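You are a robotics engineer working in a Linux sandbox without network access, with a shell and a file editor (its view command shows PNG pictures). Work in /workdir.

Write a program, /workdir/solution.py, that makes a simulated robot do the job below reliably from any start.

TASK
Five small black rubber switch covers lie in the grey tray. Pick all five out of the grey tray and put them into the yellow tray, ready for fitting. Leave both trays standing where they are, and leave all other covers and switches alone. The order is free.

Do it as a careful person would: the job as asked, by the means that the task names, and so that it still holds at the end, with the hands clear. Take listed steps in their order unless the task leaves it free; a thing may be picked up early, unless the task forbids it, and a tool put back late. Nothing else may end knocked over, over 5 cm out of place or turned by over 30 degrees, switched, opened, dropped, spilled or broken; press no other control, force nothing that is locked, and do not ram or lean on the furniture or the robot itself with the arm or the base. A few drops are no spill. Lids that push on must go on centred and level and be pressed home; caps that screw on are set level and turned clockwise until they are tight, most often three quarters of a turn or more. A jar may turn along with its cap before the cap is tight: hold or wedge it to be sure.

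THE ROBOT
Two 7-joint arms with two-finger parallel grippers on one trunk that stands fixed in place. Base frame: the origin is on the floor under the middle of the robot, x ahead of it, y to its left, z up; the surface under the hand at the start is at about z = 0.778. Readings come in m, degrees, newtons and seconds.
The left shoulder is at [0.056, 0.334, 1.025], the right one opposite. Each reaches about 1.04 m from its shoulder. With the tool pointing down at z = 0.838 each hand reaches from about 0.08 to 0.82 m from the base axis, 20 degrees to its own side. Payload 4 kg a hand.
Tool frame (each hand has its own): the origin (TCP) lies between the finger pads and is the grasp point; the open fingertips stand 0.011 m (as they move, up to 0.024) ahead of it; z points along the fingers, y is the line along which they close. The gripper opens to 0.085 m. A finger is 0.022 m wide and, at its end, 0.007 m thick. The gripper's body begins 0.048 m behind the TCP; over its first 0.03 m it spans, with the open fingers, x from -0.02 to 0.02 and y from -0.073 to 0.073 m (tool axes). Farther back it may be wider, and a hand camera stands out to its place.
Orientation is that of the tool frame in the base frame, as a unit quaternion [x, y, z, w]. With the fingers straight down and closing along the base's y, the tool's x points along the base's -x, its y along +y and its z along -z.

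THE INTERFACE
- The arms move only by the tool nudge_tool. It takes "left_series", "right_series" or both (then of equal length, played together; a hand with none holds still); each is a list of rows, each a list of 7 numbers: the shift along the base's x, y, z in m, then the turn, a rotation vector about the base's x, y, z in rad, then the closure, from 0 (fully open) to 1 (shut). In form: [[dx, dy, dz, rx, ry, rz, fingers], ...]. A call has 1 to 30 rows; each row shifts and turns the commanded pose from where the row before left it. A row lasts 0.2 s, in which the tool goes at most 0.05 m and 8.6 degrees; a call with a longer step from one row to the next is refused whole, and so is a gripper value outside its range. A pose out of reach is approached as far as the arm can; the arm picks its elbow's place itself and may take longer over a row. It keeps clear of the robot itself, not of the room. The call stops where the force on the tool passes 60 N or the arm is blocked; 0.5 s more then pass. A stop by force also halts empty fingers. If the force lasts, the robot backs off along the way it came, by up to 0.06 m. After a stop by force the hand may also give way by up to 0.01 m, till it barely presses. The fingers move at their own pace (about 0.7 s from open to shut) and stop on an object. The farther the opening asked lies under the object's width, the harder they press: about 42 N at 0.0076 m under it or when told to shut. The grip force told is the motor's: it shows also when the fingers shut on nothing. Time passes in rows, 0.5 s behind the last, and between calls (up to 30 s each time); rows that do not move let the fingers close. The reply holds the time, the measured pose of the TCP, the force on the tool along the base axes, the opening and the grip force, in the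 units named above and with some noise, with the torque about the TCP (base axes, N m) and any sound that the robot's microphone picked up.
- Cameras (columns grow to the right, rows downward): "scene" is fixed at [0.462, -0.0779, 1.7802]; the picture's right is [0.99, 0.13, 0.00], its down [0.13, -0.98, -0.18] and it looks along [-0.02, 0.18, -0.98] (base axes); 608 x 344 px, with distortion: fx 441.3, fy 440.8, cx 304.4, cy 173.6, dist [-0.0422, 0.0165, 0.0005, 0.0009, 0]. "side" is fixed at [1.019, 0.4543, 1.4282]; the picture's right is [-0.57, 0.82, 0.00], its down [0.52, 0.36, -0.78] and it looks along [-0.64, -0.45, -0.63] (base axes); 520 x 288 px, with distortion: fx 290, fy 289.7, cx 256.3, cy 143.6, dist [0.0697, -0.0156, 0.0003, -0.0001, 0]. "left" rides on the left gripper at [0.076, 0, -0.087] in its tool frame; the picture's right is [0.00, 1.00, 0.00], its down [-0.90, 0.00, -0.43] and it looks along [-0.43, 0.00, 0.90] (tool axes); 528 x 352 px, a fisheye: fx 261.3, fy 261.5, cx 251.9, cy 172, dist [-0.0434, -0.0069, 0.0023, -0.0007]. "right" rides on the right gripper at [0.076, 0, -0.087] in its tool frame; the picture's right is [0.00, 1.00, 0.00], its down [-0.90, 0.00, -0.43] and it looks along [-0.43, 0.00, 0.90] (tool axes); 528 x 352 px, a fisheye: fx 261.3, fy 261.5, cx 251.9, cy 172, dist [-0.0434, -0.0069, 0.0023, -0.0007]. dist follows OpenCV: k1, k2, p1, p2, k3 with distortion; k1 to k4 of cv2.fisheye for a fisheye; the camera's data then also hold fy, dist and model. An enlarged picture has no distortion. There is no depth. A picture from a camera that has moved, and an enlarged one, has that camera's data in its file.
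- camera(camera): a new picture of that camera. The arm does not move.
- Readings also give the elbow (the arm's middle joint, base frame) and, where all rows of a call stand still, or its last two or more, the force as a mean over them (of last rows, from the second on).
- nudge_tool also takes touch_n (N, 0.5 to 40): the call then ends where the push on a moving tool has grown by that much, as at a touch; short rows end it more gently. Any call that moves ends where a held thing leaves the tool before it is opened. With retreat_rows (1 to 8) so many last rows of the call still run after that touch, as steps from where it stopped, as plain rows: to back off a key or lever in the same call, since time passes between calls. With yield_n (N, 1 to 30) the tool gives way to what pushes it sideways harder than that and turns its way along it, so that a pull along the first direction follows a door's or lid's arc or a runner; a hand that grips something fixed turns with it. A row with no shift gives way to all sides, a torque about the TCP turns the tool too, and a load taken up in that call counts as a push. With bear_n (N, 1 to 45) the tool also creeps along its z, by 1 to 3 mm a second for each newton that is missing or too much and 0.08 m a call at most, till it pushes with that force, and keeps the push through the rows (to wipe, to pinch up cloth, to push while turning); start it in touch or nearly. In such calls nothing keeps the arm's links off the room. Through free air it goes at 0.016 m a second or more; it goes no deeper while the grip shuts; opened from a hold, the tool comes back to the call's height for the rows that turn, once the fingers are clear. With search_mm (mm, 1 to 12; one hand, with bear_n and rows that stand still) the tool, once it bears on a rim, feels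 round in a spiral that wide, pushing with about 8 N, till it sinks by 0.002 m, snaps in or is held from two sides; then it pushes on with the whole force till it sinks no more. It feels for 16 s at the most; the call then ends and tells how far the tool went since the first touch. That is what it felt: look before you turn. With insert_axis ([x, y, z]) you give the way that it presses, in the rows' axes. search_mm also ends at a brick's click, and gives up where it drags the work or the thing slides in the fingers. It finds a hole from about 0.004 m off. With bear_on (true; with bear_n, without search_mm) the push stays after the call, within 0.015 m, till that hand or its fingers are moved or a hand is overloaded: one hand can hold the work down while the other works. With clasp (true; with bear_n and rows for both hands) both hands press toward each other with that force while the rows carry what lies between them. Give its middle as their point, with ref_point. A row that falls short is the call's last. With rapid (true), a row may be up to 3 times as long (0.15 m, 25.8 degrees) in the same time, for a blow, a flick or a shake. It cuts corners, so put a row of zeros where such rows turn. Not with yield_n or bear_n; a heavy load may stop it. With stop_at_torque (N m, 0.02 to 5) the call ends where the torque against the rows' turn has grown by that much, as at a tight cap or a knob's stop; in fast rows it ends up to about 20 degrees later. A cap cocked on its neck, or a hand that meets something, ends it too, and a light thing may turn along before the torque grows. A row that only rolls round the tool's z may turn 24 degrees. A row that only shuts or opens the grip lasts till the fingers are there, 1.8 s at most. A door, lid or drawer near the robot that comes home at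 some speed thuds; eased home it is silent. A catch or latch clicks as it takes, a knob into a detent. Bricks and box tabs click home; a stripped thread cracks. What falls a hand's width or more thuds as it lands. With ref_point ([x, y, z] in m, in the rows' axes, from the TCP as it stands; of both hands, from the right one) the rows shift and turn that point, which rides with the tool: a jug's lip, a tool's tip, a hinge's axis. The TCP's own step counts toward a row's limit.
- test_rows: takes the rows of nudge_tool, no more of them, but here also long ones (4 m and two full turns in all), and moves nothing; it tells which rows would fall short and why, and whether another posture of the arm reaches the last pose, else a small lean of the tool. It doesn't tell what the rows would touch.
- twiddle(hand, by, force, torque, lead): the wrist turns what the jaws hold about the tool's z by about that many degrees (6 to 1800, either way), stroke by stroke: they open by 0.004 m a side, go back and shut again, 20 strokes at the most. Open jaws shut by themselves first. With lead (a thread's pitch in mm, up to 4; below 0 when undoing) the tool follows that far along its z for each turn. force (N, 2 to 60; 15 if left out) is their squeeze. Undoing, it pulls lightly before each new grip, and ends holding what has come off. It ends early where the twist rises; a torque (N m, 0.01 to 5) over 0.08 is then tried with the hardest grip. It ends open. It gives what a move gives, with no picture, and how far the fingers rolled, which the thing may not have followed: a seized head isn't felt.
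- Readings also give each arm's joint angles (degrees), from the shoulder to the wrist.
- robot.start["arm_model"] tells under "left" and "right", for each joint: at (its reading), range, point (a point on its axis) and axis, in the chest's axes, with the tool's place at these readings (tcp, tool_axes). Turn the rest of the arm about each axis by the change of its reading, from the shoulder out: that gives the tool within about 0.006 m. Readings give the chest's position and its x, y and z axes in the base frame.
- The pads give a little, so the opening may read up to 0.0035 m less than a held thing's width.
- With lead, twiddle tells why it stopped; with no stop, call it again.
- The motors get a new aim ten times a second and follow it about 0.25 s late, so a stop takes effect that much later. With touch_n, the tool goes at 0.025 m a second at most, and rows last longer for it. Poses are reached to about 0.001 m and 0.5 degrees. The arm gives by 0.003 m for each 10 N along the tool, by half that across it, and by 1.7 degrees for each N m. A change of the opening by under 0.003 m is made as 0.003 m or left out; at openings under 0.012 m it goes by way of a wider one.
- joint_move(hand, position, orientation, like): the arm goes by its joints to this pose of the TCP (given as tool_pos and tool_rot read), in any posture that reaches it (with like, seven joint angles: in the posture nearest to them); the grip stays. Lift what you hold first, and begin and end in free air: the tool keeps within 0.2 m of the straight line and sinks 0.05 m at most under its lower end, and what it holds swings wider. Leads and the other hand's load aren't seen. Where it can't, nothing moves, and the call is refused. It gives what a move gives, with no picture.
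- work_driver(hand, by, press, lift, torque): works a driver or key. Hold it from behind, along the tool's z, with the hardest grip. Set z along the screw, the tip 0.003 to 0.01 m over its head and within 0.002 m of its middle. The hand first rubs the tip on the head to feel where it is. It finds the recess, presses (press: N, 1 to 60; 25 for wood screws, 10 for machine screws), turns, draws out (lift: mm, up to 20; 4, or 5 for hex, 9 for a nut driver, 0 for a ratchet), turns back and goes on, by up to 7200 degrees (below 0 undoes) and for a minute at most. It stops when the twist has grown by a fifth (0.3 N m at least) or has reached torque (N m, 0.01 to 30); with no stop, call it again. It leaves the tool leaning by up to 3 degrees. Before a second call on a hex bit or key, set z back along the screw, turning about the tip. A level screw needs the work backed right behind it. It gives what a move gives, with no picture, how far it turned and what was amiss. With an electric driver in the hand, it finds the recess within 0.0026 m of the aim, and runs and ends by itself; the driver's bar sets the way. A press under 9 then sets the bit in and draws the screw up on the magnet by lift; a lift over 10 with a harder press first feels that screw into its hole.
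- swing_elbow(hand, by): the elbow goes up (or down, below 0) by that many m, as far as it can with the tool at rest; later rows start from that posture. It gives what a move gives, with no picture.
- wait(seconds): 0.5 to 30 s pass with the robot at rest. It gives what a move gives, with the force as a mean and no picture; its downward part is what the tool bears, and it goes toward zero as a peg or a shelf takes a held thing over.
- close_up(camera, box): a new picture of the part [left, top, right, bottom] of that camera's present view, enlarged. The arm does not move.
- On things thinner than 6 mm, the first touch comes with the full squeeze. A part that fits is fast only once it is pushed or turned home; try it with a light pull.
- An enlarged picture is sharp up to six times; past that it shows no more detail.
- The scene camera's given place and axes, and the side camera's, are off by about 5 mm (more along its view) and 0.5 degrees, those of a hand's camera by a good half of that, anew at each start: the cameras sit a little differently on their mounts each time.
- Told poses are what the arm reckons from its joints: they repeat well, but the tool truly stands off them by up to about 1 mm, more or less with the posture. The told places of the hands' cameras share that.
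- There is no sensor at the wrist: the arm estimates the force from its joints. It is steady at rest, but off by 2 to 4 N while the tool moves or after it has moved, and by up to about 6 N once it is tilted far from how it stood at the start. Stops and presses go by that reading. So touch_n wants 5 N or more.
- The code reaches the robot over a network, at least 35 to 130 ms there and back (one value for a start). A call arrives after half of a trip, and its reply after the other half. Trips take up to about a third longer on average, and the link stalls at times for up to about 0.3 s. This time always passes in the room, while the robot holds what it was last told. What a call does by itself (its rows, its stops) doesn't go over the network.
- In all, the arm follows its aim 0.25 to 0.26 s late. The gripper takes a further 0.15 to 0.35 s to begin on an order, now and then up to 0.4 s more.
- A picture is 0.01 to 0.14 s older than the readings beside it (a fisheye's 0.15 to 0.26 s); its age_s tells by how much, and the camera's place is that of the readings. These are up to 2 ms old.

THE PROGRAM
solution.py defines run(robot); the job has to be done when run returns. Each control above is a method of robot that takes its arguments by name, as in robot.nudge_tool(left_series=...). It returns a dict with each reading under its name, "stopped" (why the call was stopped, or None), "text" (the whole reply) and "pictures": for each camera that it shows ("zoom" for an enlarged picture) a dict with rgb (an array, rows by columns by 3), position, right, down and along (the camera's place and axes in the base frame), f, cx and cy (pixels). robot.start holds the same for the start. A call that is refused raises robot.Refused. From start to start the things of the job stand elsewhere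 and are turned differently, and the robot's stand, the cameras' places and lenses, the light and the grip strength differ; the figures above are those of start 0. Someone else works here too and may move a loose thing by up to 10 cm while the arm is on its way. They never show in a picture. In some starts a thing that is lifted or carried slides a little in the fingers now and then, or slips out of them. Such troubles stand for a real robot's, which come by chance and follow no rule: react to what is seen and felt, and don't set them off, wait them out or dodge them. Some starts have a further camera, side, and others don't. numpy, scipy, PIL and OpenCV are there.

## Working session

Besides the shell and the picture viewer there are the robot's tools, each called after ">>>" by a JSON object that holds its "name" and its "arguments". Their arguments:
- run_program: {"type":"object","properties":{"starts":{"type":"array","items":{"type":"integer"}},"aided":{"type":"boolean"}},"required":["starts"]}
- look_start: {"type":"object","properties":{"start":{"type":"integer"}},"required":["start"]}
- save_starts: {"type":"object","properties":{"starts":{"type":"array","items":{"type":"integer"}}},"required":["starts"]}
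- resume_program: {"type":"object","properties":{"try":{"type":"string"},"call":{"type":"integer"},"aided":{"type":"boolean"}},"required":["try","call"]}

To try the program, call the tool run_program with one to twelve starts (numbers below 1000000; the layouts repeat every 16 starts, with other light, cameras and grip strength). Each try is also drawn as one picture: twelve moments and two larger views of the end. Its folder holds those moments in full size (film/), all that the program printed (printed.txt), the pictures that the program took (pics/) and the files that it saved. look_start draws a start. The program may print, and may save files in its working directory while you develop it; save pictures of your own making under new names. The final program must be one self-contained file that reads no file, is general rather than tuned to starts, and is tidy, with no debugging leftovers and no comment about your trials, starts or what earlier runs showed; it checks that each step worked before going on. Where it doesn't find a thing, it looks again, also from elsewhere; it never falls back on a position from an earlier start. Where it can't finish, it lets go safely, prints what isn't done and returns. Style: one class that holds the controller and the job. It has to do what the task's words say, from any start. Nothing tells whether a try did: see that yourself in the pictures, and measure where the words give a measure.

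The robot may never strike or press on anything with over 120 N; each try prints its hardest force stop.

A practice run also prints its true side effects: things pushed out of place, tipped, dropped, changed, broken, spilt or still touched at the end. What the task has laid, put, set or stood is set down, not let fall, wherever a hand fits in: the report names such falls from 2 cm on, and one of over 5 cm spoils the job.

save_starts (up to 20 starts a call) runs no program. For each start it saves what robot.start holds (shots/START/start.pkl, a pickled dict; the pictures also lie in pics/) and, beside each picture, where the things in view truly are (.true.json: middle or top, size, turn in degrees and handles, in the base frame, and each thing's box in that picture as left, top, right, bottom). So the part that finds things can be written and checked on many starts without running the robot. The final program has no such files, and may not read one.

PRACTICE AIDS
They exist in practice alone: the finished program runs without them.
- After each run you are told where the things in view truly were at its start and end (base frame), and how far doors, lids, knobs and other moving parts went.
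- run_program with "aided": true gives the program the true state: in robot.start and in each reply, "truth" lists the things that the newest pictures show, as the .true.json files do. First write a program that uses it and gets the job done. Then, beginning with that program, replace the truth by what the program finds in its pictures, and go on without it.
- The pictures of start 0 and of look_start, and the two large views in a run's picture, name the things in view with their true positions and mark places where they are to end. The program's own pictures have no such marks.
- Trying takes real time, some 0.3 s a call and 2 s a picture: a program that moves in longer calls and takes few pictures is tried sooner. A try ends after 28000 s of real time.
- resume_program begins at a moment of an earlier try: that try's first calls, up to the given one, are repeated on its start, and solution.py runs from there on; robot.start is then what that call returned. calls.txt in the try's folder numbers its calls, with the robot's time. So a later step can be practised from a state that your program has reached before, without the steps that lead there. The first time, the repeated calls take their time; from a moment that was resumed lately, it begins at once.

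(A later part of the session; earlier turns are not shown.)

>>> {"name": "run_program", "arguments": {"starts": [2,4,5,6,7,9,10,11,12,13,14,15], "aided": true}}

```text
start 2: the program ran to its end; ended at 274 s after 141 calls; force stops 0; side effects: none; picture: runs/010_start2/film.png
truly, at the start (base frame, m): new rubber cover middle [0.691, 0.068, 0.79], turned -133.0 degrees; yellow rework tray middle [0.361, -0.088, 0.8], turned -168.0 degrees; new rubber cover middle [0.706, 0.121, 0.79], turned -135.0 degrees; new rubber cover middle [0.647, 0.055, 0.79], turned -133.0 degrees; new rubber cover middle [0.743, 0.084, 0.79], turned -135.0 degrees; new rubber cover middle [0.684, 0.013, 0.79], turned -135.0 degrees; parts scale tare button middle [0.597, -0.349, 0.799], slid to -0.0 (shut 0.0, open 0.002); green OK tray middle [0.682, -0.138, 0.802], turned -135.0 degrees; grey counting tray middle [0.7, 0.078, 0.8], turned -135.0 degrees; tester's air valve middle [0.85, -0.221, 0.968], turned to 90.0 degrees (shut 0.0, open 90.0); parts scale middle [0.697, -0.371, 0.789], turned -135.0 degrees
truly, at the end (base frame, m): new rubber cover middle [0.314, -0.072, 0.79], turned 103.0 degrees; yellow rework tray middle [0.361, -0.089, 0.8], turned -167.0 degrees; new rubber cover middle [0.388, -0.111, 0.79], turned 103.0 degrees; new rubber cover middle [0.346, -0.119, 0.79], turned 102.0 degrees; new rubber cover middle [0.396, -0.054, 0.79], turned 103.0 degrees; new rubber cover middle [0.355, -0.062, 0.79], turned 103.0 degrees; parts scale tare button middle [0.597, -0.349, 0.799], slid to -0.0 (shut 0.0, open 0.002); cover's boot middle [0.349, -0.133, 0.8], slid to 0.0 (shut 0.0, open 0.004); cover's boot middle [0.391, -0.125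, 0.8], slid to 0.0 (shut 0.0, open 0.004)
truly, parts that move: parts scale tare button slides from 0 (shut) to 2 (open) mm: -0 at the start, -0 to -0 on the way, -0 at the end; tester's air valve turns from 0 (shut) to 90 (open) degrees: 90 at the start, 90 to 90 on the way, 90 at the end; cover's boot slides from 0 (shut) to 4 (open) mm: 0 at the start, 0 to 0.3 on the way, 0 at the end; count reset button slides from 0 (shut) to 4 (open) mm: -0 at the start, -0 to -0 on the way, -0 at the end; start button slides from 0 (shut) to 4 (open) mm: -0 at the start, -0 to -0 on the way, -0 at the end
Done: all 5 covers lie in the yellow tray.
calls 141 time 273.6 leads 0 misses 0 doubts 0

start 4: the program ran to its end; ended at 267 s after 141 calls; force stops 0; side effects: none; picture: runs/010_start4/film.png
truly, at the start (base frame, m): new rubber cover middle [0.691, 0.068, 0.79], turned -133.0 degrees; yellow rework tray middle [0.447, -0.124, 0.8], turned 47.0 degrees; new rubber cover middle [0.706, 0.12, 0.79], turned -135.0 degrees; new rubber cover middle [0.647, 0.055, 0.79], turned -133.0 degrees; new rubber cover middle [0.743, 0.084, 0.79], turned -135.0 degrees; new rubber cover middle [0.684, 0.013, 0.79], turned -135.0 degrees; green OK tray middle [0.682, -0.138, 0.802], turned -135.0 degrees; parts scale tare button middle [0.597, -0.349, 0.799], slid to -0.0 (shut 0.0, open 0.002); tester's air valve middle [0.85, -0.221, 0.968], turned to 90.0 degrees (shut 0.0, open 90.0); parts scale middle [0.697, -0.371, 0.789], turned -135.0 degrees; grey counting tray middle [0.7, 0.078, 0.8], turned -135.0 degrees; count reset button middle [0.905, -0.177, 0.968], slid to -0.0 (shut 0.0, open 0.004); start button middle [0.955, -0.128, 0.968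], slid to -0.0 (shut 0.0, open 0.004)
truly, at the end (base frame, m): new rubber cover middle [0.399, -0.147, 0.79], turned 136.0 degrees; yellow rework tray middle [0.448, -0.135, 0.8], turned 46.0 degrees; new rubber cover middle [0.484, -0.142, 0.79], turned 139.0 degrees; new rubber cover middle [0.451, -0.169, 0.79], turned 136.0 degrees; new rubber cover middle [0.458, -0.088, 0.79], turned 136.0 degrees; new rubber cover middle [0.428, -0.117, 0.79], turned 136.0 degrees; parts scale tare button middle [0.597, -0.349, 0.799], slid to -0.0 (shut 0.0, open 0.002); cover's boot middle [0.461, -0.179, 0.8], slid to 0.0 (shut 0.0, open 0.004); cover's boot middle [0.409, -0.157, 0.8], slid to 0.0 (shut 0.0, open 0.004); cover's boot middle [0.494, -0.151, 0.8], slid to 0.0 (shut 0.0, open 0.004)
truly, parts that move: parts scale tare button slides from 0 (shut) to 2 (open) mm: -0 at the start, -0 to -0 on the way, -0 at the end; tester's air valve turns from 0 (shut) to 90 (open) degrees: 90 at the start, 90 to 90 on the way, 90 at the end; count reset button slides from 0 (shut) to 4 (open) mm: -0 at the start, -0 to -0 on the way, -0 at the end; start button slides from 0 (shut) to 4 (open) mm: -0 at the start, -0 to -0 on the way, -0 at the end; tester's power switch turns from 0 (shut) to 90 (open) degrees: 90 at the start, 90 to 90 on the way, 90 at the end; cover's boot slides from 0 (shut) to 4 (open) mm: 0 at the start, 0 to 0.5 on the way, 0 at the end
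Done: all 5 covers lie in the yellow tray.
calls 141 time 266.9 leads 0 misses 0 doubts 0

start 5: the program ran to its end; ended at 264 s after 145 calls; force stops 0; side effects: none; picture: runs/010_start5/film.png
truly, at the start (base frame, m): new rubber cover middle [0.691, 0.068, 0.79], turned -133.0 degrees; yellow rework tray middle [0.38, -0.105, 0.8], turned -109.0 degrees; new rubber cover middle [0.706, 0.121, 0.79], turned -135.0 degrees; new rubber cover middle [0.647, 0.055, 0.79], turned -133.0 degrees; new rubber cover middle [0.743, 0.084, 0.79], turned -135.0 degrees; new rubber cover middle [0.684, 0.013, 0.79], turned -135.0 degrees; grey counting tray middle [0.7, 0.078, 0.8], turned -135.0 degrees
truly, at the end (base frame, m): new rubber cover middle [0.342, -0.135, 0.79], turned 161.0 degrees; yellow rework tray middle [0.38, -0.104, 0.8], turned -109.0 degrees; new rubber cover middle [0.413, -0.093, 0.79], turned 162.0 degrees; new rubber cover middle [0.399, -0.133, 0.79], turned 162.0 degrees; new rubber cover middle [0.368, -0.056, 0.79], turned 161.0 degrees; new rubber cover middle [0.355, -0.096, 0.79], turned 161.0 degrees; parts scale tare button middle [0.597, -0.349, 0.799], slid to -0.0 (shut 0.0, open 0.002); cover's boot middle [0.355, -0.139, 0.8], slid to 0.0 (shut 0.0, open 0.004); cover's boot middle [0.412, -0.137, 0.8], slid to 0.0 (shut 0.0, open 0.004)
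truly, parts that move: parts scale tare button slides from 0 (shut) to 2 (open) mm: -0 at the start, -0 to -0 on the way, -0 at the end; count reset button slides from 0 (shut) to 4 (open) mm: -0 at the start, -0 to -0 on the way, -0 at the end; tester's air valve turns from 0 (shut) to 90 (open) degrees: 90 at the start, 90 to 90 on the way, 90 at the end; start button slides from 0 (shut) to 4 (open) mm: -0 at the start, -0 to -0 on the way, -0 at the end; tester's power switch turns from 0 (shut) to 90 (open) degrees: 90 at the start, 90 to 90 on the way, 90 at the end; cover's boot slides from 0 (shut) to 4 (open) mm: 0 at the start, 0 to 0.3 on the way, 0 at the end
Done: all 5 covers lie in the yellow tray.
calls 145 time 264.1 leads 0 misses 0 doubts 1

start 6: the program ran to its end; ended at 263 s after 145 calls; force stops 0; side effects: none; picture: runs/010_start6/film.png
truly, at the start (base frame, m): new rubber cover middle [0.656, 0.033, 0.79], turned -133.0 degrees; yellow rework tray middle [0.443, -0.015, 0.8], turned 126.0 degrees; new rubber cover middle [0.67, 0.085, 0.79], turned -135.0 degrees; new rubber cover middle [0.612, 0.02, 0.79], turned -133.0 degrees; new rubber cover middle [0.707, 0.048, 0.79], turned -135.0 degrees; new rubber cover middle [0.649, -0.022, 0.79], turned -135.0 degrees; green OK tray middle [0.647, -0.173, 0.802], turned -135.0 degrees; cover's boot middle [0.621, 0.03, 0.8], slid to 0.0 (shut 0.0, open 0.004); cover's boot middle [0.659, -0.012, 0.8], slid to 0.0 (shut 0.0, open 0.004); cover's boot middle [0.665, 0.043, 0.8], slid to 0.0 (shut 0.0, open 0.004); grey counting tray middle [0.665, 0.043, 0.8], turned -135.0 degrees; parts scale tare button middle [0.562, -0.385, 0.799], slid to -0.0 (shut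 0.0, open 0.002); tester's air valve middle [0.815, -0.256, 0.968], turned to 90.0 degrees (shut 0.0, open 90.0); cover's boot middle [0.68, 0.095, 0.8], slid to 0.0 (shut 0.0, open 0.004); cover's boot middle [0.717, 0.058, 0.8], slid to 0.0 (shut 0.0, open 0.004); count reset button middle [0.87, -0.212, 0.968], slid to -0.0 (shut 0.0, open 0.004)
truly, at the end (base frame, m): new rubber cover middle [0.445, -0.066, 0.79], turned -144.0 degrees; yellow rework tray middle [0.443, -0.015, 0.8], turned 126.0 degrees; new rubber cover middle [0.452, 0.017, 0.79], turned -144.0 degrees; new rubber cover middle [0.477, -0.017, 0.79], turned -143.0 degrees; new rubber cover middle [0.396, 0.003, 0.79], turned -144.0 degrees; new rubber cover middle [0.421, -0.032, 0.79], turned -144.0 degrees; parts scale tare button middle [0.562, -0.385, 0.799], slid to -0.0 (shut 0.0, open 0.002); parts scale middle [0.661, -0.406, 0.789], turned -135.0 degrees
truly, parts that move: cover's boot slides from 0 (shut) to 4 (open) mm: 0 at the start, 0 to 0 on the way, 0 at the end; parts scale tare button slides from 0 (shut) to 2 (open) mm: -0 at the start, -0 to -0 on the way, -0 at the end; tester's air valve turns from 0 (shut) to 90 (open) degrees: 90 at the start, 90 to 90 on the way, 90 at the end; count reset button slides from 0 (shut) to 4 (open) mm: -0 at the start, -0 to -0 on the way, -0 at the end
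Done: all 5 covers lie in the yellow tray.
calls 145 time 262.9 leads 0 misses 0 doubts 1

start 7: the program ran to its end; ended at 256 s after 141 calls; force stops 0; side effects: none; picture: runs/010_start7/film.png
truly, at the start (base frame, m): new rubber cover middle [0.691, 0.068, 0.79], turned -133.0 degrees; yellow rework tray middle [0.448, 0.073, 0.8], turned 35.0 degrees; new rubber cover middle [0.706, 0.121, 0.79], turned -135.0 degrees; new rubber cover middle [0.647, 0.055, 0.79], turned -133.0 degrees; new rubber cover middle [0.743, 0.084, 0.79], turned -135.0 degrees; new rubber cover middle [0.684, 0.013, 0.79], turned -135.0 degrees; parts scale tare button middle [0.597, -0.349, 0.799], slid to -0.0 (shut 0.0, open 0.002); green OK tray middle [0.682, -0.138, 0.802], turned -135.0 degrees; grey counting tray middle [0.7, 0.078, 0.8], turned -135.0 degrees
truly, at the end (base frame, m): new rubber cover middle [0.397, 0.069, 0.79], turned 125.0 degrees; yellow rework tray middle [0.448, 0.073, 0.8], turned 35.0 degrees; new rubber cover middle [0.481, 0.061, 0.79], turned 126.0 degrees; new rubber cover middle [0.446, 0.036, 0.79], turned 125.0 degrees; new rubber cover middle [0.467, 0.117, 0.79], turned 125.0 degrees; new rubber cover middle [0.432, 0.094, 0.79], turned 125.0 degrees; parts scale tare button middle [0.597, -0.349, 0.799], slid to -0.0 (shut 0.0, open 0.002)
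truly, parts that move: parts scale tare button slides from 0 (shut) to 2 (open) mm: -0 at the start, -0 to -0 on the way, -0 at the end; count reset button slides from 0 (shut) to 4 (open) mm: -0 at the start, -0 to -0 on the way, -0 at the end; start button slides from 0 (shut) to 4 (open) mm: -0 at the start, -0 to -0 on the way, -0 at the end; tester's air valve turns from 0 (shut) to 90 (open) degrees: 90 at the start, 90 to 90 on the way, 90 at the end; tester's power switch turns from 0 (shut) to 90 (open) degrees: 90 at the start, 90 to 90 on the way, 90 at the end; cover's boot slides from 0 (shut) to 4 (open) mm: 0 at the start, 0 to 0 on the way, 0 at the end
Done: all 5 covers lie in the yellow tray.
calls 141 time 256.2 leads 0 misses 0 doubts 0

start 9: the program ran to its end; ended at 263 s after 141 calls; force stops 0; side effects: none; picture: runs/010_start9/film.png
truly, at the start (base frame, m): new rubber cover middle [0.726, 0.103, 0.79], turned -133.0 degrees; yellow rework tray middle [0.386, 0.006, 0.8], turned -139.0 degrees; new rubber cover middle [0.741, 0.156, 0.79], turned -135.0 degrees; new rubber cover middle [0.682, 0.091, 0.79], turned -133.0 degrees; new rubber cover middle [0.778, 0.119, 0.79], turned -135.0 degrees; new rubber cover middle [0.72, 0.049, 0.79], turned -135.0 degrees; parts scale tare button middle [0.632, -0.314, 0.799], slid to -0.0 (shut 0.0, open 0.002); green OK tray middle [0.718, -0.102, 0.802], turned -135.0 degrees
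truly, at the end (base frame, m): new rubber cover middle [0.337, -0.003, 0.79], turned 131.0 degrees; yellow rework tray middle [0.386, 0.006, 0.8], turned -139.0 degrees; new rubber cover middle [0.419, -0.001, 0.79], turned 131.0 degrees; new rubber cover middle [0.389, -0.03, 0.79], turned 131.0 degrees; new rubber cover middle [0.4, 0.053, 0.79], turned 131.0 degrees; new rubber cover middle [0.368, 0.025, 0.79], turned 131.0 degrees; parts scale tare button middle [0.632, -0.314, 0.799], slid to -0.0 (shut 0.0, open 0.002)
truly, parts that move: parts scale tare button slides from 0 (shut) to 2 (open) mm: -0 at the start, -0 to -0 on the way, -0 at the end; tester's air valve turns from 0 (shut) to 90 (open) degrees: 90 at the start, 90 to 90 on the way, 90 at the end; count reset button slides from 0 (shut) to 4 (open) mm: -0 at the start, -0 to -0 on the way, -0 at the end; start button slides from 0 (shut) to 4 (open) mm: -0 at the start, -0 to -0 on the way, -0 at the end; tester's power switch turns from 0 (shut) to 90 (open) degrees: 90 at the start, 90 to 90 on the way, 90 at the end; cover's boot slides from 0 (shut) to 4 (open) mm: 0 at the start, 0 to 0.3 on the way, 0 at the end
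Done: all 5 covers lie in the yellow tray.
calls 141 time 263.2 leads 0 misses 0 doubts 0

start 10: the program ran to its end; ended at 285 s after 158 calls; force stops 0; side effects: none; picture: runs/010_start10/film.png
truly, at the start (base frame, m): new rubber cover middle [0.691, 0.068, 0.79], turned -133.0 degrees; yellow rework tray middle [0.448, -0.133, 0.8], turned -151.0 degrees; new rubber cover middle [0.706, 0.121, 0.79], turned -135.0 degrees; new rubber cover middle [0.647, 0.055, 0.79], turned -133.0 degrees; new rubber cover middle [0.743, 0.084, 0.79], turned -135.0 degrees; new rubber cover middle [0.684, 0.013, 0.79], turned -135.0 degrees; parts scale tare button middle [0.597, -0.349, 0.799], slid to -0.0 (shut 0.0, open 0.002); grey counting tray middle [0.7, 0.078, 0.8], turned -135.0 degrees; green OK tray middle [0.682, -0.138, 0.802], turned -135.0 degrees
truly, at the end (base frame, m): new rubber cover middle [0.403, -0.134, 0.79], turned 118.0 degrees; yellow rework tray middle [0.451, -0.137, 0.8], turned -152.0 degrees; new rubber cover middle [0.446, -0.173, 0.79], turned 118.0 degrees; new rubber cover middle [0.44, -0.115, 0.79], turned 118.0 degrees; new rubber cover middle [0.491, -0.151, 0.792], turned 119.0 degrees; new rubber cover middle [0.476, -0.095, 0.79], turned 118.0 degrees; parts scale tare button middle [0.597, -0.349, 0.799], slid to -0.0 (shut 0.0, open 0.002); cover's boot middle [0.452, -0.185, 0.8], slid to 0.0 (shut 0.0, open 0.004); cover's boot middle [0.41, -0.146, 0.8], slid to 0.0 (shut 0.0, open 0.004)
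truly, parts that move: parts scale tare button slides from 0 (shut) to 2 (open) mm: -0 at the start, -0 to -0 on the way, -0 at the end; count reset button slides from 0 (shut) to 4 (open) mm: -0 at the start, -0 to -0 on the way, -0 at the end; tester's air valve turns from 0 (shut) to 90 (open) degrees: 90 at the start, 90 to 90 on the way, 90 at the end; start button slides from 0 (shut) to 4 (open) mm: -0 at the start, -0 to -0 on the way, -0 at the end; cover's boot slides from 0 (shut) to 4 (open) mm: 0 at the start, 0 to 0.1 on the way, 0 at the end
Done: all 5 covers lie in the yellow tray.
calls 158 time 285.3 leads 2 misses 0 doubts 0

start 11: the program ran to its end; ended at 294 s after 151 calls; force stops 0; side effects: none; picture: runs/010_start11/film.png
truly, at the start (base frame, m): new rubber cover middle [0.726, 0.103, 0.79], turned -133.0 degrees; yellow rework tray middle [0.451, -0.089, 0.8], turned -65.0 degrees; new rubber cover middle [0.741, 0.156, 0.79], turned -135.0 degrees; new rubber cover middle [0.682, 0.091, 0.79], turned -133.0 degrees; new rubber cover middle [0.778, 0.119, 0.79], turned -135.0 degrees; new rubber cover middle [0.72, 0.048, 0.79], turned -135.0 degrees; parts scale tare button middle [0.632, -0.314, 0.799], slid to -0.0 (shut 0.0, open 0.002); green OK tray middle [0.718, -0.103, 0.802], turned -135.0 degrees; cover's boot middle [0.692, 0.101, 0.8], slid to 0.0 (shut 0.0, open 0.004)
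truly, at the end (base frame, m): new rubber cover middle [0.445, -0.139, 0.79], turned -155.0 degrees; yellow rework tray middle [0.451, -0.09, 0.8], turned -65.0 degrees; new rubber cover middle [0.467, -0.059, 0.79], turned -156.0 degrees; new rubber cover middle [0.484, -0.097, 0.79], turned -156.0 degrees; new rubber cover middle [0.409, -0.062, 0.79], turned -156.0 degrees; new rubber cover middle [0.426, -0.101, 0.79], turned -155.0 degrees; parts scale tare button middle [0.632, -0.314, 0.799], slid to -0.0 (shut 0.0, open 0.002); cover's boot middle [0.457, -0.133, 0.8], slid to 0.0 (shut 0.0, open 0.004)
truly, parts that move: parts scale tare button slides from 0 (shut) to 2 (open) mm: -0 at the start, -0 to -0 on the way, -0 at the end; cover's boot slides from 0 (shut) to 4 (open) mm: 0 at the start, 0 to 0 on the way, 0 at the end; tester's air valve turns from 0 (shut) to 90 (open) degrees: 90 at the start, 90 to 90 on the way, 90 at the end; start button slides from 0 (shut) to 4 (open) mm: -0 at the start, -0 to -0 on the way, -0 at the end; count reset button slides from 0 (shut) to 4 (open) mm: -0 at the start, -0 to -0 on the way, -0 at the end
Done: all 5 covers lie in the yellow tray.
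calls 151 time 293.9 leads 1 misses 0 doubts 0

start 12: the program ran to its end; ended at 260 s after 141 calls; force stops 0; side effects: none; picture: runs/010_start12/film.png
truly, at the start (base frame, m): new rubber cover middle [0.691, 0.068, 0.79], turned -133.0 degrees; yellow rework tray middle [0.426, -0.059, 0.8], turned -132.0 degrees; new rubber cover middle [0.706, 0.121, 0.79], turned -135.0 degrees; new rubber cover middle [0.647, 0.055, 0.79], turned -133.0 degrees; new rubber cover middle [0.743, 0.084, 0.79], turned -135.0 degrees; new rubber cover middle [0.684, 0.013, 0.79], turned -135.0 degrees; parts scale tare button middle [0.597, -0.349, 0.799], slid to -0.0 (shut 0.0, open 0.002); green OK tray middle [0.682, -0.138, 0.802], turned -135.0 degrees; grey counting tray middle [0.7, 0.078, 0.8], turned -135.0 degrees; tester's air valve middle [0.85, -0.221, 0.968], turned to 90.0 degrees (shut 0.0, open 90.0); parts scale middle [0.697, -0.371, 0.789], turned -135.0 degrees
truly, at the end (base frame, m): new rubber cover middle [0.379, -0.07, 0.79], turned 138.0 degrees; yellow rework tray middle [0.426, -0.059, 0.8], turned -132.0 degrees; new rubber cover middle [0.46, -0.062, 0.79], turned 138.0 degrees; new rubber cover middle [0.432, -0.092, 0.79], turned 137.0 degrees; new rubber cover middle [0.434, -0.009, 0.79], turned 138.0 degrees; new rubber cover middle [0.406, -0.039, 0.79], turned 137.0 degrees; parts scale tare button middle [0.597, -0.349, 0.799], slid to -0.0 (shut 0.0, open 0.002)
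truly, parts that move: parts scale tare button slides from 0 (shut) to 2 (open) mm: -0 at the start, -0 to -0 on the way, -0 at the end; tester's air valve turns from 0 (shut) to 90 (open) degrees: 90 at the start, 90 to 90 on the way, 90 at the end; count reset button slides from 0 (shut) to 4 (open) mm: -0 at the start, -0 to -0 on the way, -0 at the end; start button slides from 0 (shut) to 4 (open) mm: -0 at the start, -0 to -0 on the way, -0 at the end; tester's power switch turns from 0 (shut) to 90 (open) degrees: 90 at the start, 90 to 90 on the way, 90 at the end; cover's boot slides from 0 (shut) to 4 (open) mm: 0 at the start, 0 to 0 on the way, 0 at the end
Done: all 5 covers lie in the yellow tray.
calls 141 time 260.2 leads 0 misses 0 doubts 0

start 13: the program ran to its end; ended at 267 s after 141 calls; force stops 0; side effects: none; picture: runs/010_start13/film.png
truly, at the start (base frame, m): new rubber cover middle [0.691, 0.068, 0.79], turned -133.0 degrees; yellow rework tray middle [0.473, -0.012, 0.8], turned -63.0 degrees; new rubber cover middle [0.706, 0.121, 0.79], turned -135.0 degrees; new rubber cover middle [0.647, 0.055, 0.79], turned -133.0 degrees; new rubber cover middle [0.743, 0.084, 0.79], turned -135.0 degrees; new rubber cover middle [0.684, 0.013, 0.79], turned -135.0 degrees; parts scale tare button middle [0.597, -0.349, 0.799], slid to -0.0 (shut 0.0, open 0.002); green OK tray middle [0.682, -0.138, 0.802], turned -135.0 degrees; cover's boot middle [0.656, 0.065, 0.8], slid to 0.0 (shut 0.0, open 0.004); tester's air valve middle [0.85, -0.221, 0.968], turned to 90.0 degrees (shut 0.0, open 90.0); parts scale middle [0.697, -0.371, 0.789], turned -135.0 degrees; grey counting tray middle [0.7, 0.078, 0.8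], turned -135.0 degrees; cover's boot middle [0.716, 0.13, 0.8], slid to 0.0 (shut 0.0, open 0.004)
truly, at the end (base frame, m): new rubber cover middle [0.469, -0.061, 0.79], turned -153.0 degrees; yellow rework tray middle [0.473, -0.012, 0.8], turned -63.0 degrees; new rubber cover middle [0.488, 0.02, 0.79], turned -153.0 degrees; new rubber cover middle [0.507, -0.019, 0.79], turned -153.0 degrees; new rubber cover middle [0.431, 0.013, 0.79], turned -153.0 degrees; new rubber cover middle [0.45, -0.024, 0.79], turned -153.0 degrees; parts scale tare button middle [0.597, -0.349, 0.799], slid to -0.0 (shut 0.0, open 0.002)
truly, parts that move: parts scale tare button slides from 0 (shut) to 2 (open) mm: -0 at the start, -0 to -0 on the way, -0 at the end; cover's boot slides from 0 (shut) to 4 (open) mm: 0 at the start, 0 to 0 on the way, 0 at the end; tester's air valve turns from 0 (shut) to 90 (open) degrees: 90 at the start, 90 to 90 on the way, 90 at the end; count reset button slides from 0 (shut) to 4 (open) mm: -0 at the start, -0 to -0 on the way, -0 at the end; start button slides from 0 (shut) to 4 (open) mm: -0 at the start, -0 to -0 on the way, -0 at the end
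Done: all 5 covers lie in the yellow tray.
calls 141 time 267.0 leads 0 misses 0 doubts 0

start 14: the program ran to its end; ended at 276 s after 141 calls; force stops 0; side effects: none; picture: runs/010_start14/film.png
truly, at the start (base frame, m): new rubber cover middle [0.691, 0.068, 0.79], turned -133.0 degrees; yellow rework tray middle [0.457, -0.023, 0.8], turned 144.0 degrees; new rubber cover middle [0.706, 0.12, 0.79], turned -135.0 degrees; new rubber cover middle [0.647, 0.055, 0.79], turned -133.0 degrees; new rubber cover middle [0.743, 0.084, 0.79], turned -135.0 degrees; new rubber cover middle [0.684, 0.013, 0.79], turned -135.0 degrees; parts scale tare button middle [0.597, -0.349, 0.799], slid to -0.0 (shut 0.0, open 0.002); green OK tray middle [0.682, -0.138, 0.802], turned -135.0 degrees; grey counting tray middle [0.7, 0.078, 0.8], turned -135.0 degrees
truly, at the end (base frame, m): new rubber cover middle [0.476, -0.069, 0.79], turned 54.0 degrees; yellow rework tray middle [0.457, -0.023, 0.8], turned 144.0 degrees; new rubber cover middle [0.456, 0.012, 0.79], turned 54.0 degrees; new rubber cover middle [0.49, -0.012, 0.79], turned 54.0 degrees; new rubber cover middle [0.407, -0.02, 0.79], turned 54.0 degrees; new rubber cover middle [0.441, -0.044, 0.79], turned 54.0 degrees; parts scale tare button middle [0.597, -0.349, 0.799], slid to -0.0 (shut 0.0, open 0.002)
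truly, parts that move: parts scale tare button slides from 0 (shut) to 2 (open) mm: -0 at the start, -0 to -0 on the way, -0 at the end; count reset button slides from 0 (shut) to 4 (open) mm: -0 at the start, -0 to -0 on the way, -0 at the end; tester's air valve turns from 0 (shut) to 90 (open) degrees: 90 at the start, 90 to 90 on the way, 90 at the end; start button slides from 0 (shut) to 4 (open) mm: -0 at the start, -0 to -0 on the way, -0 at the end; tester's power switch turns from 0 (shut) to 90 (open) degrees: 90 at the start, 90 to 90 on the way, 90 at the end; cover's boot slides from 0 (shut) to 4 (open) mm: 0 at the start, 0 to 0 on the way, 0 at the end
Done: all 5 covers lie in the yellow tray.
calls 141 time 276.2 leads 0 misses 0 doubts 0

start 15: the program ran to its end; ended at 295 s after 145 calls; force stops 0; side effects: none; picture: runs/010_start15/film.png
truly, at the start (base frame, m): new rubber cover middle [0.726, 0.103, 0.79], turned -133.0 degrees; yellow rework tray middle [0.464, -0.143, 0.802], turned 149.0 degrees; new rubber cover middle [0.741, 0.156, 0.79], turned -135.0 degrees; new rubber cover middle [0.682, 0.091, 0.79], turned -133.0 degrees; new rubber cover middle [0.778, 0.119, 0.79], turned -135.0 degrees; new rubber cover middle [0.72, 0.048, 0.79], turned -135.0 degrees; cover's boot middle [0.751, 0.165, 0.8], slid to 0.0 (shut 0.0, open 0.004); parts scale tare button middle [0.632, -0.314, 0.799], slid to -0.0 (shut 0.0, open 0.002); grey counting tray middle [0.735, 0.113, 0.8], turned -135.0 degrees; green OK tray middle [0.718, -0.103, 0.802], turned -135.0 degrees
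truly, at the end (base frame, m): new rubber cover middle [0.486, -0.191, 0.791], turned 60.0 degrees; yellow rework tray middle [0.464, -0.145, 0.802], turned 149.0 degrees; new rubber cover middle [0.461, -0.111, 0.79], turned 59.0 degrees; new rubber cover middle [0.496, -0.133, 0.791], turned 59.0 degrees; new rubber cover middle [0.415, -0.148, 0.79], turned 59.0 degrees; new rubber cover middle [0.45, -0.17, 0.791], turned 59.0 degrees; cover's boot middle [0.479, -0.203, 0.802], slid to 0.0 (shut 0.0, open 0.004); cover's boot middle [0.443, -0.182, 0.801], slid to 0.0 (shut 0.0, open 0.004); cover's boot middle [0.407, -0.16, 0.801], slid to 0.0 (shut 0.0, open 0.004); parts scale tare button middle [0.632, -0.314, 0.799], slid to -0.0 (shut 0.0, open 0.002); cover's boot middle [0.489, -0.145, 0.801], slid to 0.0 (shut 0.0, open 0.004)
truly, parts that move: cover's boot slides from 0 (shut) to 4 (open) mm: 0 at the start, 0 to 0 on the way, 0 at the end; parts scale tare button slides from 0 (shut) to 2 (open) mm: -0 at the start, -0 to -0 on the way, -0 at the end; tester's air valve turns from 0 (shut) to 90 (open) degrees: 90 at the start, 90 to 90 on the way, 90 at the end; count reset button slides from 0 (shut) to 4 (open) mm: -0 at the start, -0 to -0 on the way, -0 at the end; start button slides from 0 (shut) to 4 (open) mm: -0 at the start, -0 to -0 on the way, -0 at the end; tester's power switch turns from 0 (shut) to 90 (open) degrees: 90 at the start, 90 to 90 on the way, 90 at the end
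Done: all 5 covers lie in the yellow tray.
calls 145 time 294.6 leads 0 misses 0 doubts 1
```

```bash
cd /workdir && cat > dev/ev.sh <<'EOF'
#!/bin/sh
# show irregular events with context
for d in "$@"; do echo "== $d"; grep -nE "RESULT False|first_doubt|stopped|heard|strays_near" runs/$d/log.txt | sed 's/j \[[^]]*\]//' | cut -c1-200; done
EOF
chmod +x dev/ev.sh; dev/ev.sh 010_start4 010_start5 010_start6 010_start15 010_start10 010_start11; grep 'inspect yellow' runs/010_start4/log.txt | cut -c1-60
```

```text
== 010_start4
199:    131 set_down 249.0 [0.4811, -0.1282, 0.8131] F [-1.2, 1.7, 0.6] w 0.0  ['stopped in row 6 (left hand): the force on the tool changed by as much as was asked; the c']
== 010_start5
175:112 first_doubt RESULT True
176:112 still_there RESULT False
177:112 take RESULT False
== 010_start6
175:112 first_doubt RESULT True
176:112 still_there RESULT False
177:112 take RESULT False
== 010_start15
76:    50 set_down 112.3 [0.4164, -0.1431, 0.8121] F [1.4, -0.7, 0.6] w 0.0223  ['stopped in row 6 (left hand): the force on the tool changed by as much as was asked; the c']
159:    104 set_down 218.7 [0.4972, -0.1309, 0.813] F [0.8, -1.5, 1.5] w 0.0223  ['stopped in row 5 (left hand): the force on the tool changed by as much as was asked; the c']
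175:112 first_doubt RESULT True
176:112 still_there RESULT False
177:112 take RESULT False
== 010_start10
72:    46 deliver 94.0 [0.5811, -0.0283, 0.8562] F [0.1, -1.4, 1.1] w 0.0  ['stopped in row 8 (left hand): the held thing left the tool; the commanded pose is now the ']
73:46 deliver RESULT False
209:    135 strays_near 247.8 [0.5346, 0.0035, 0.9226] F [-0.9, -0.9, 0.5] w 0.0852  
210:136 strays_near [ 0.5811 -0.0283] [(array([ 0.6398, -0.0614]), 154, array([0.025, 0.011]), True, 'err [ 2.8 -5.4] dyaw -0 tilt 139')] others [(array([ 0.6398, -0.0614]), array([0.025, 0.011]))]
211:    137 strays_near 249.8 [0.5923, -0.0294, 0.9218] F [1.1, -1.0, 0.9] w 0.0852  
212:138 strays_near [ 0.6398 -0.0614] [(array([ 0.6366, -0.0589]), 154, array([0.025, 0.011]), True, 'err [-0.4 -2.9] dyaw -0 tilt 139')] others [(array([ 0.6366, -0.0589]), array([0.025, 0.011]))]
224:    148 set_down 268.0 [0.4791, -0.1469, 0.8125] F [0.4, -1.7, 2.0] w 0.008  ['stopped in row 6 (left hand): the force on the tool changed by as much as was asked; the c']
== 010_start11
54:    35 shift 78.8 [0.7423, 0.1183, 0.8225] F [0.2, 0.3, 0.2] w 0.0  ['heard: click, click', 'stopped in row 10 (left hand): the held thing left the tool; the commanded pose is now the']
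11 inspect yellow [ 0.4468 -0.1247] 47.0 score 0.93 cam [0.1
27 inspect yellow [ 0.447  -0.1253] 47.0 score 0.86 cam [0.1
54 inspect yellow [ 0.4473 -0.125 ] 47.0 score 0.87 cam [0.1
81 inspect yellow [ 0.447  -0.1253] 47.0 score 0.84 cam [0.1
108 inspect yellow [ 0.4478 -0.1268] 47.4 score 0.91 cam [0.
135 inspect yellow [ 0.448  -0.1355] 45.8 score 0.92 cam [0.
139 inspect yellow [ 0.448  -0.1358] 45.8 score 0.90 cam [0.
```

```bash
cd /workdir && p(){ sed -n "$2p" runs/$1/log.txt | sed 's/j \[[^]]*\]//' | cut -c1-200; echo; }; p 010_start4 186,212; p 010_start5 168,184; p 010_start10 64,92; p 010_start10 205,236
```

```text
121 inspect grey [0.7013 0.0765] 45.2 score 0.73 cam [0.1 0.6 2.7] 0.89
      [0.0341 0.0113] 178 up 1 half [0.025 0.011] sc 0.75 err [ 0.3 -0.4] dyaw -1 tilt 0
121 plan grip at [0.002 0.   ] turn 0 lean 0 w 0.022 op 0.036 h 0.0012 gap 0.0070 merit 0.0059 cover [0.7173 0.1086] 223 up 1 -> None
    122 take 232.4 [0.7163, 0.1068, 0.8601] F [-0.1, 0.6, 0.2] w 0.0365  
123 still_there RESULT True
    124 take 235.8 [0.7159, 0.1071, 0.8077] F [0.3, 1.0, -1.3] w 0.0365  
    125 take 237.4 [0.716, 0.1072, 0.8078] F [0.1, 0.6, 0.3] w 0.0224  
125 take RESULT True
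    126 deliver 239.2 [0.7158, 0.1069, 0.8563] F [-0.8, 0.6, 0.0] w 0.0224  
    127 deliver 242.8 [0.46, -0.127, 0.8567] F [0.8, 1.8, -0.5] w 0.0224  
128 yellow_tray_stands RESULT True
    129 deliver 245.5 [0.4807, -0.1282, 0.8337] F [-0.6, 1.6, -0.5] w 0.0224  
    130 set_down 247.3 [0.4801, -0.1286, 0.816] F [-0.4, 1.3, -0.5] w 0.0224  
    131 set_down 249.0 [0.4811, -0.1282, 0.8131] F [-1.2, 1.7, 0.6] w 0.0  ['stopped in row 6 (left hand): the force on the tool changed by as much as was asked; the c']
    132 set_down 250.7 [0.481, -0.1283, 0.813] F [-0.1, 0.7, -0.9] w 0.0288  
132 set_down RESULT True
132 deliver RESULT True
    133 inspect 252.3 [0.4816, -0.1283, 0.8615] F [1.3, 0.5, -0.2] w 0.0288  
    134 inspect 253.9 [0.4048, -0.0888, 0.9216] F [0.0, 0.5, -1.4] w 0.0848  
135 inspect yellow [ 0.448  -0.1355] 45.8 score 0.92 cam [0.1 0.6 2.7] 0.89
      [-0.0223 -0.0264] 90 up 1 half [0.025 0.011] sc 0.90 err [ 0.4 -0.9] dyaw -1 tilt 0
      [ 0.0205 -0.0308] 93 up 1 half [0.025 0.011] sc 0.88 err [ 0.4 -0.3] dyaw 0 tilt 0
      [-0.0006  0.0266] 90 up 1 half [0.025 0.011] sc 0.87 err [ 0.5 -0.4] dyaw 0 tilt 0
      [0.0415 0.0251] 90 up 1 half [0.025 0.011] sc 0.77 err [ 0.9 -0.3] dyaw 0 tilt 0
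      [-0.0434  0.0265] 90 up 1 half [0.025 0.011] sc 0.77 err [-0.2 -1.1] dyaw -0 tilt 0
    136 inspect 257.4 [0.6619, 0.1174, 0.9222] F [0.2, 0.6, 0.0] w 0.0848  
137 inspect grey [0.7018 0.076 ] 45.0 score 0.71 cam [0.1 0.6 2.7] 0.89

      [-0.0419  0.0253] 90 up 1 half [0.025 0.011] sc 0.86 err [1.6 0.1] dyaw -0 tilt 0
      [0.0416 0.0273] 91 up 1 half [0.025 0.011] sc 0.75 err [1.  0.7] dyaw 1 tilt 0
    109 inspect 205.5 [0.6636, 0.1166, 0.9226] F [1.1, 0.6, -0.4] w 0.0853  
110 inspect grey [0.704 0.077] 45.9 score 0.80 cam [ 0.8 -0.2 -2.8] 0.97
      [0.0336 0.0258] 178 up 1 half [0.025 0.011] sc 0.65 err [-0.1 -0.9] dyaw -2 tilt 0
110 plan grip at [-0.014  0.   ] turn 240 lean 0 w 0.010 op 0.024 h 0.0140 gap 0.0065 merit 0.0069 cover [0.7089 0.1191] 224 up 1 -> [  0.7189   0.1091 224.25  ]
    111 take 208.2 [0.719, 0.1291, 0.8613] F [0.5, 0.4, -2.0] w 0.0241  
112 first_doubt RESULT True
112 still_there RESULT False
112 take RESULT False
    113 inspect 210.2 [0.663, 0.1164, 0.9223] F [2.7, 1.2, -1.4] w 0.0853  
114 inspect grey [0.7045 0.0767] 45.8 score 0.81 cam [ 0.8 -0.2 -2.8] 0.97
      [0.0336 0.0259] 177 up 1 half [0.025 0.011] sc 0.64 err [ 0.4 -1.1] dyaw -3 tilt 0
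114 plan grip at [-0.014  0.   ] turn 240 lean 0 w 0.010 op 0.024 h 0.0140 gap 0.0066 merit 0.0069 cover [0.7094 0.1189] 223 up 1 -> [  0.7194   0.1089 223.    ]
    115 take 212.9 [0.7192, 0.1283, 0.8605] F [0.5, 1.2, -1.3] w 0.0241  
116 still_there RESULT True
    117 take 215.7 [0.7194, 0.1284, 0.8202] F [0.7, 1.1, -2.6] w 0.0241  

      [0.0337 0.0256] 178 up 1 half [0.025 0.011] sc 0.69 err [ 1.1 -1.9] dyaw -2 tilt 0
40 plan grip at [0.002 0.   ] turn 0 lean 0 w 0.022 op 0.036 h 0.0012 gap 0.0048 merit 0.0046 cover [0.7137 0.0659] 225 up 1 -> None
    41 take 84.9 [0.7126, 0.0647, 0.8605] F [-0.7, -0.7, 0.8] w 0.036  
42 still_there RESULT True
    43 take 88.2 [0.713, 0.065, 0.8083] F [-0.1, -0.6, 0.1] w 0.036  
    44 take 90.0 [0.713, 0.0649, 0.8083] F [-0.3, -0.2, 0.5] w 0.0224  
44 take RESULT True
    45 deliver 91.7 [0.7115, 0.065, 0.8563] F [1.7, -1.0, -0.4] w 0.0224  
    46 deliver 94.0 [0.5811, -0.0283, 0.8562] F [0.1, -1.4, 1.1] w 0.0  ['stopped in row 8 (left hand): the held thing left the tool; the commanded pose is now the ']
46 deliver RESULT False
    47 inspect 95.2 [0.581, -0.0281, 0.8617] F [0.6, -0.4, 1.1] w 0.0  
    48 inspect 97.6 [0.422, -0.0845, 0.9225] F [-0.1, -0.2, 0.2] w 0.0848  
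49 inspect yellow [ 0.449  -0.1348] 28.3 score 0.94 cam [ 2.5  1.8 -4.2] 0.97
      [-0.0417  0.0249] 90 up 1 half [0.025 0.011] sc 0.76 err [ 0.5 -1.6] dyaw -1 tilt 0
    50 inspect 100.8 [0.6611, 0.1165, 0.9218] F [-0.3, -2.1, 0.2] w 0.0848  
51 inspect grey [0.702  0.0752] 44.8 score 0.84 cam [ 2.5  1.8 -4.2] 0.97
      [-0.057  -0.0346] 179 up 1 half [0.025 0.011] sc 0.88 err [ 1.  -1.5] dyaw -1 tilt 0
      [-0.0535  0.0218] 181 up 1 half [0.025 0.011] sc 0.78 err [ 0.6 -1. ] dyaw -1 tilt 0
      [0.0339 0.0257] 178 up 1 half [0.025 0.011] sc 0.67 err [ 0.9 -2.6] dyaw -2 tilt 0
51 plan grip at [-0.014  0.   ] turn 270 lean -3 w 0.010 op 0.024 h 0.0140 gap 0.0070 merit 0.0069 cover [0.686  0.0105] 224 up 1 -> [  0.706    0.0605 224.25  ]
    52 take 103.5 [0.6949, 0.0206, 0.861] F [0.4, -1.9, -0.5] w 0.024  
53 still_there RESULT True
    54 take 106.3 [0.6953, 0.0213, 0.8203] F [1.3, -1.3, 1.2] w 0.024  
    55 take 107.9 [0.6954, 0.0213, 0.8206] F [1.3, -1.2, 1.2] w 0.0104  
55 take RESULT True
    56 shift 109.1 [0.695, 0.0213, 0.8237] F [1.1, -1.5, 0.9] w 0.0104  
    57 shift 112.2 [0.7145, 0.0707, 0.8233] F [0.8, -0.8, -0.2] w 0.0104  
    58 shift 113.6 [0.7153, 0.071, 0.8207] F [1.0, -0.5, 0.6] w 0.0104  
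    59 shift 115.0 [0.7154, 0.071, 0.8207] F [1.0, -0.4, 0.5] w 0.0172  

      [-0.0218 -0.0303] 89 up 1 half [0.025 0.011] sc 0.92 err [ 0.9 -1.5] dyaw -1 tilt 0
      [-0.0002  0.0238] 90 up 1 half [0.025 0.011] sc 0.89 err [ 1.3 -1.6] dyaw -1 tilt 0
      [0.0418 0.0242] 90 up 1 half [0.025 0.011] sc 0.80 err [ 1.1 -1.4] dyaw 1 tilt 0
      [-0.0416  0.0247] 89 up 1 half [0.025 0.011] sc 0.75 err [ 0.4 -1.5] dyaw -1 tilt 0
    135 strays_near 247.8 [0.5346, 0.0035, 0.9226] F [-0.9, -0.9, 0.5] w 0.0852  
136 strays_near [ 0.5811 -0.0283] [(array([ 0.6398, -0.0614]), 154, array([0.025, 0.011]), True, 'err [ 2.8 -5.4] dyaw -0 tilt 139')] others [(array([ 0.6398, -0.0614]), array([0.025, 0.011]))]
    137 strays_near 249.8 [0.5923, -0.0294, 0.9218] F [1.1, -1.0, 0.9] w 0.0852  
138 strays_near [ 0.6398 -0.0614] [(array([ 0.6366, -0.0589]), 154, array([0.025, 0.011]), True, 'err [-0.4 -2.9] dyaw -0 tilt 139')] others [(array([ 0.6366, -0.0589]), array([0.025, 0.011]))]
138 plan grip at [0.002 0.   ] turn 0 lean 0 w 0.022 op 0.036 h 0.0012 gap 0.0070 merit 0.0059 cover [ 0.6366 -0.0589] 154 up 1 -> None
    139 take 252.2 [0.6352, -0.0587, 0.861] F [-0.4, 1.6, 0.0] w 0.036  
140 still_there RESULT True
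    141 take 255.6 [0.6348, -0.0573, 0.8041] F [0.2, 0.3, 0.5] w 0.036  
    142 take 257.4 [0.6348, -0.0573, 0.8041] F [0.3, 0.4, 0.5] w 0.0208  
142 take RESULT True
    143 deliver 259.2 [0.6351, -0.0576, 0.8559] F [-0.2, 0.5, 0.6] w 0.0208  
    144 deliver 261.7 [0.4599, -0.138, 0.8558] F [-0.7, -1.2, 0.8] w 0.008  
145 yellow_tray_stands RESULT True
    146 deliver 264.4 [0.4795, -0.1463, 0.8344] F [-0.9, 0.6, -0.3] w 0.008  
    147 set_down 266.1 [0.4788, -0.1465, 0.8158] F [0.7, -0.5, 0.4] w 0.008  
    148 set_down 268.0 [0.4791, -0.1469, 0.8125] F [0.4, -1.7, 2.0] w 0.008  ['stopped in row 6 (left hand): the force on the tool changed by as much as was asked; the c']
    149 set_down 269.7 [0.4791, -0.1469, 0.8125] F [0.4, -1.7, 1.3] w 0.0296  
149 set_down RESULT True
149 deliver RESULT True
    150 inspect 271.3 [0.4793, -0.147, 0.8609] F [-0.5, 0.7, 0.6] w 0.0296  
    151 inspect 272.9 [0.4216, -0.0841, 0.9223] F [0.3, -0.3, 1.6] w 0.0852  
152 inspect yellow [ 0.4518 -0.1383] 28.0 score 0.94 cam [ 2.5  1.8 -4.2] 0.97
      [-0.0221 -0.0302] 89 up 1 half [0.025 0.011] sc 0.92 err [ 0.4 -2.3] dyaw -1 tilt 0
      [-0.0003  0.0239] 90 up 1 half [0.025 0.011] sc 0.90 err [ 0.3 -2.3] dyaw -0 tilt 0
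      [0.0418 0.0241] 90 up 1 half [0.025 0.011] sc 0.79 err [ 1.4 -2.4] dyaw 0 tilt 0
      [-0.0416  0.0248] 89 up 1 half [0.025 0.011] sc 0.77 err [ 0.4 -1.9] dyaw -1 tilt 0
      [ 0.0247 -0.0334] 92 up 1 half [0.025 0.011] sc 0.66 err [-1.7 -5.1] dyaw 1 tilt 121
    153 inspect 276.2 [0.6662, 0.113, 0.9226] F [0.0, -0.7, 1.1] w 0.0852  
```

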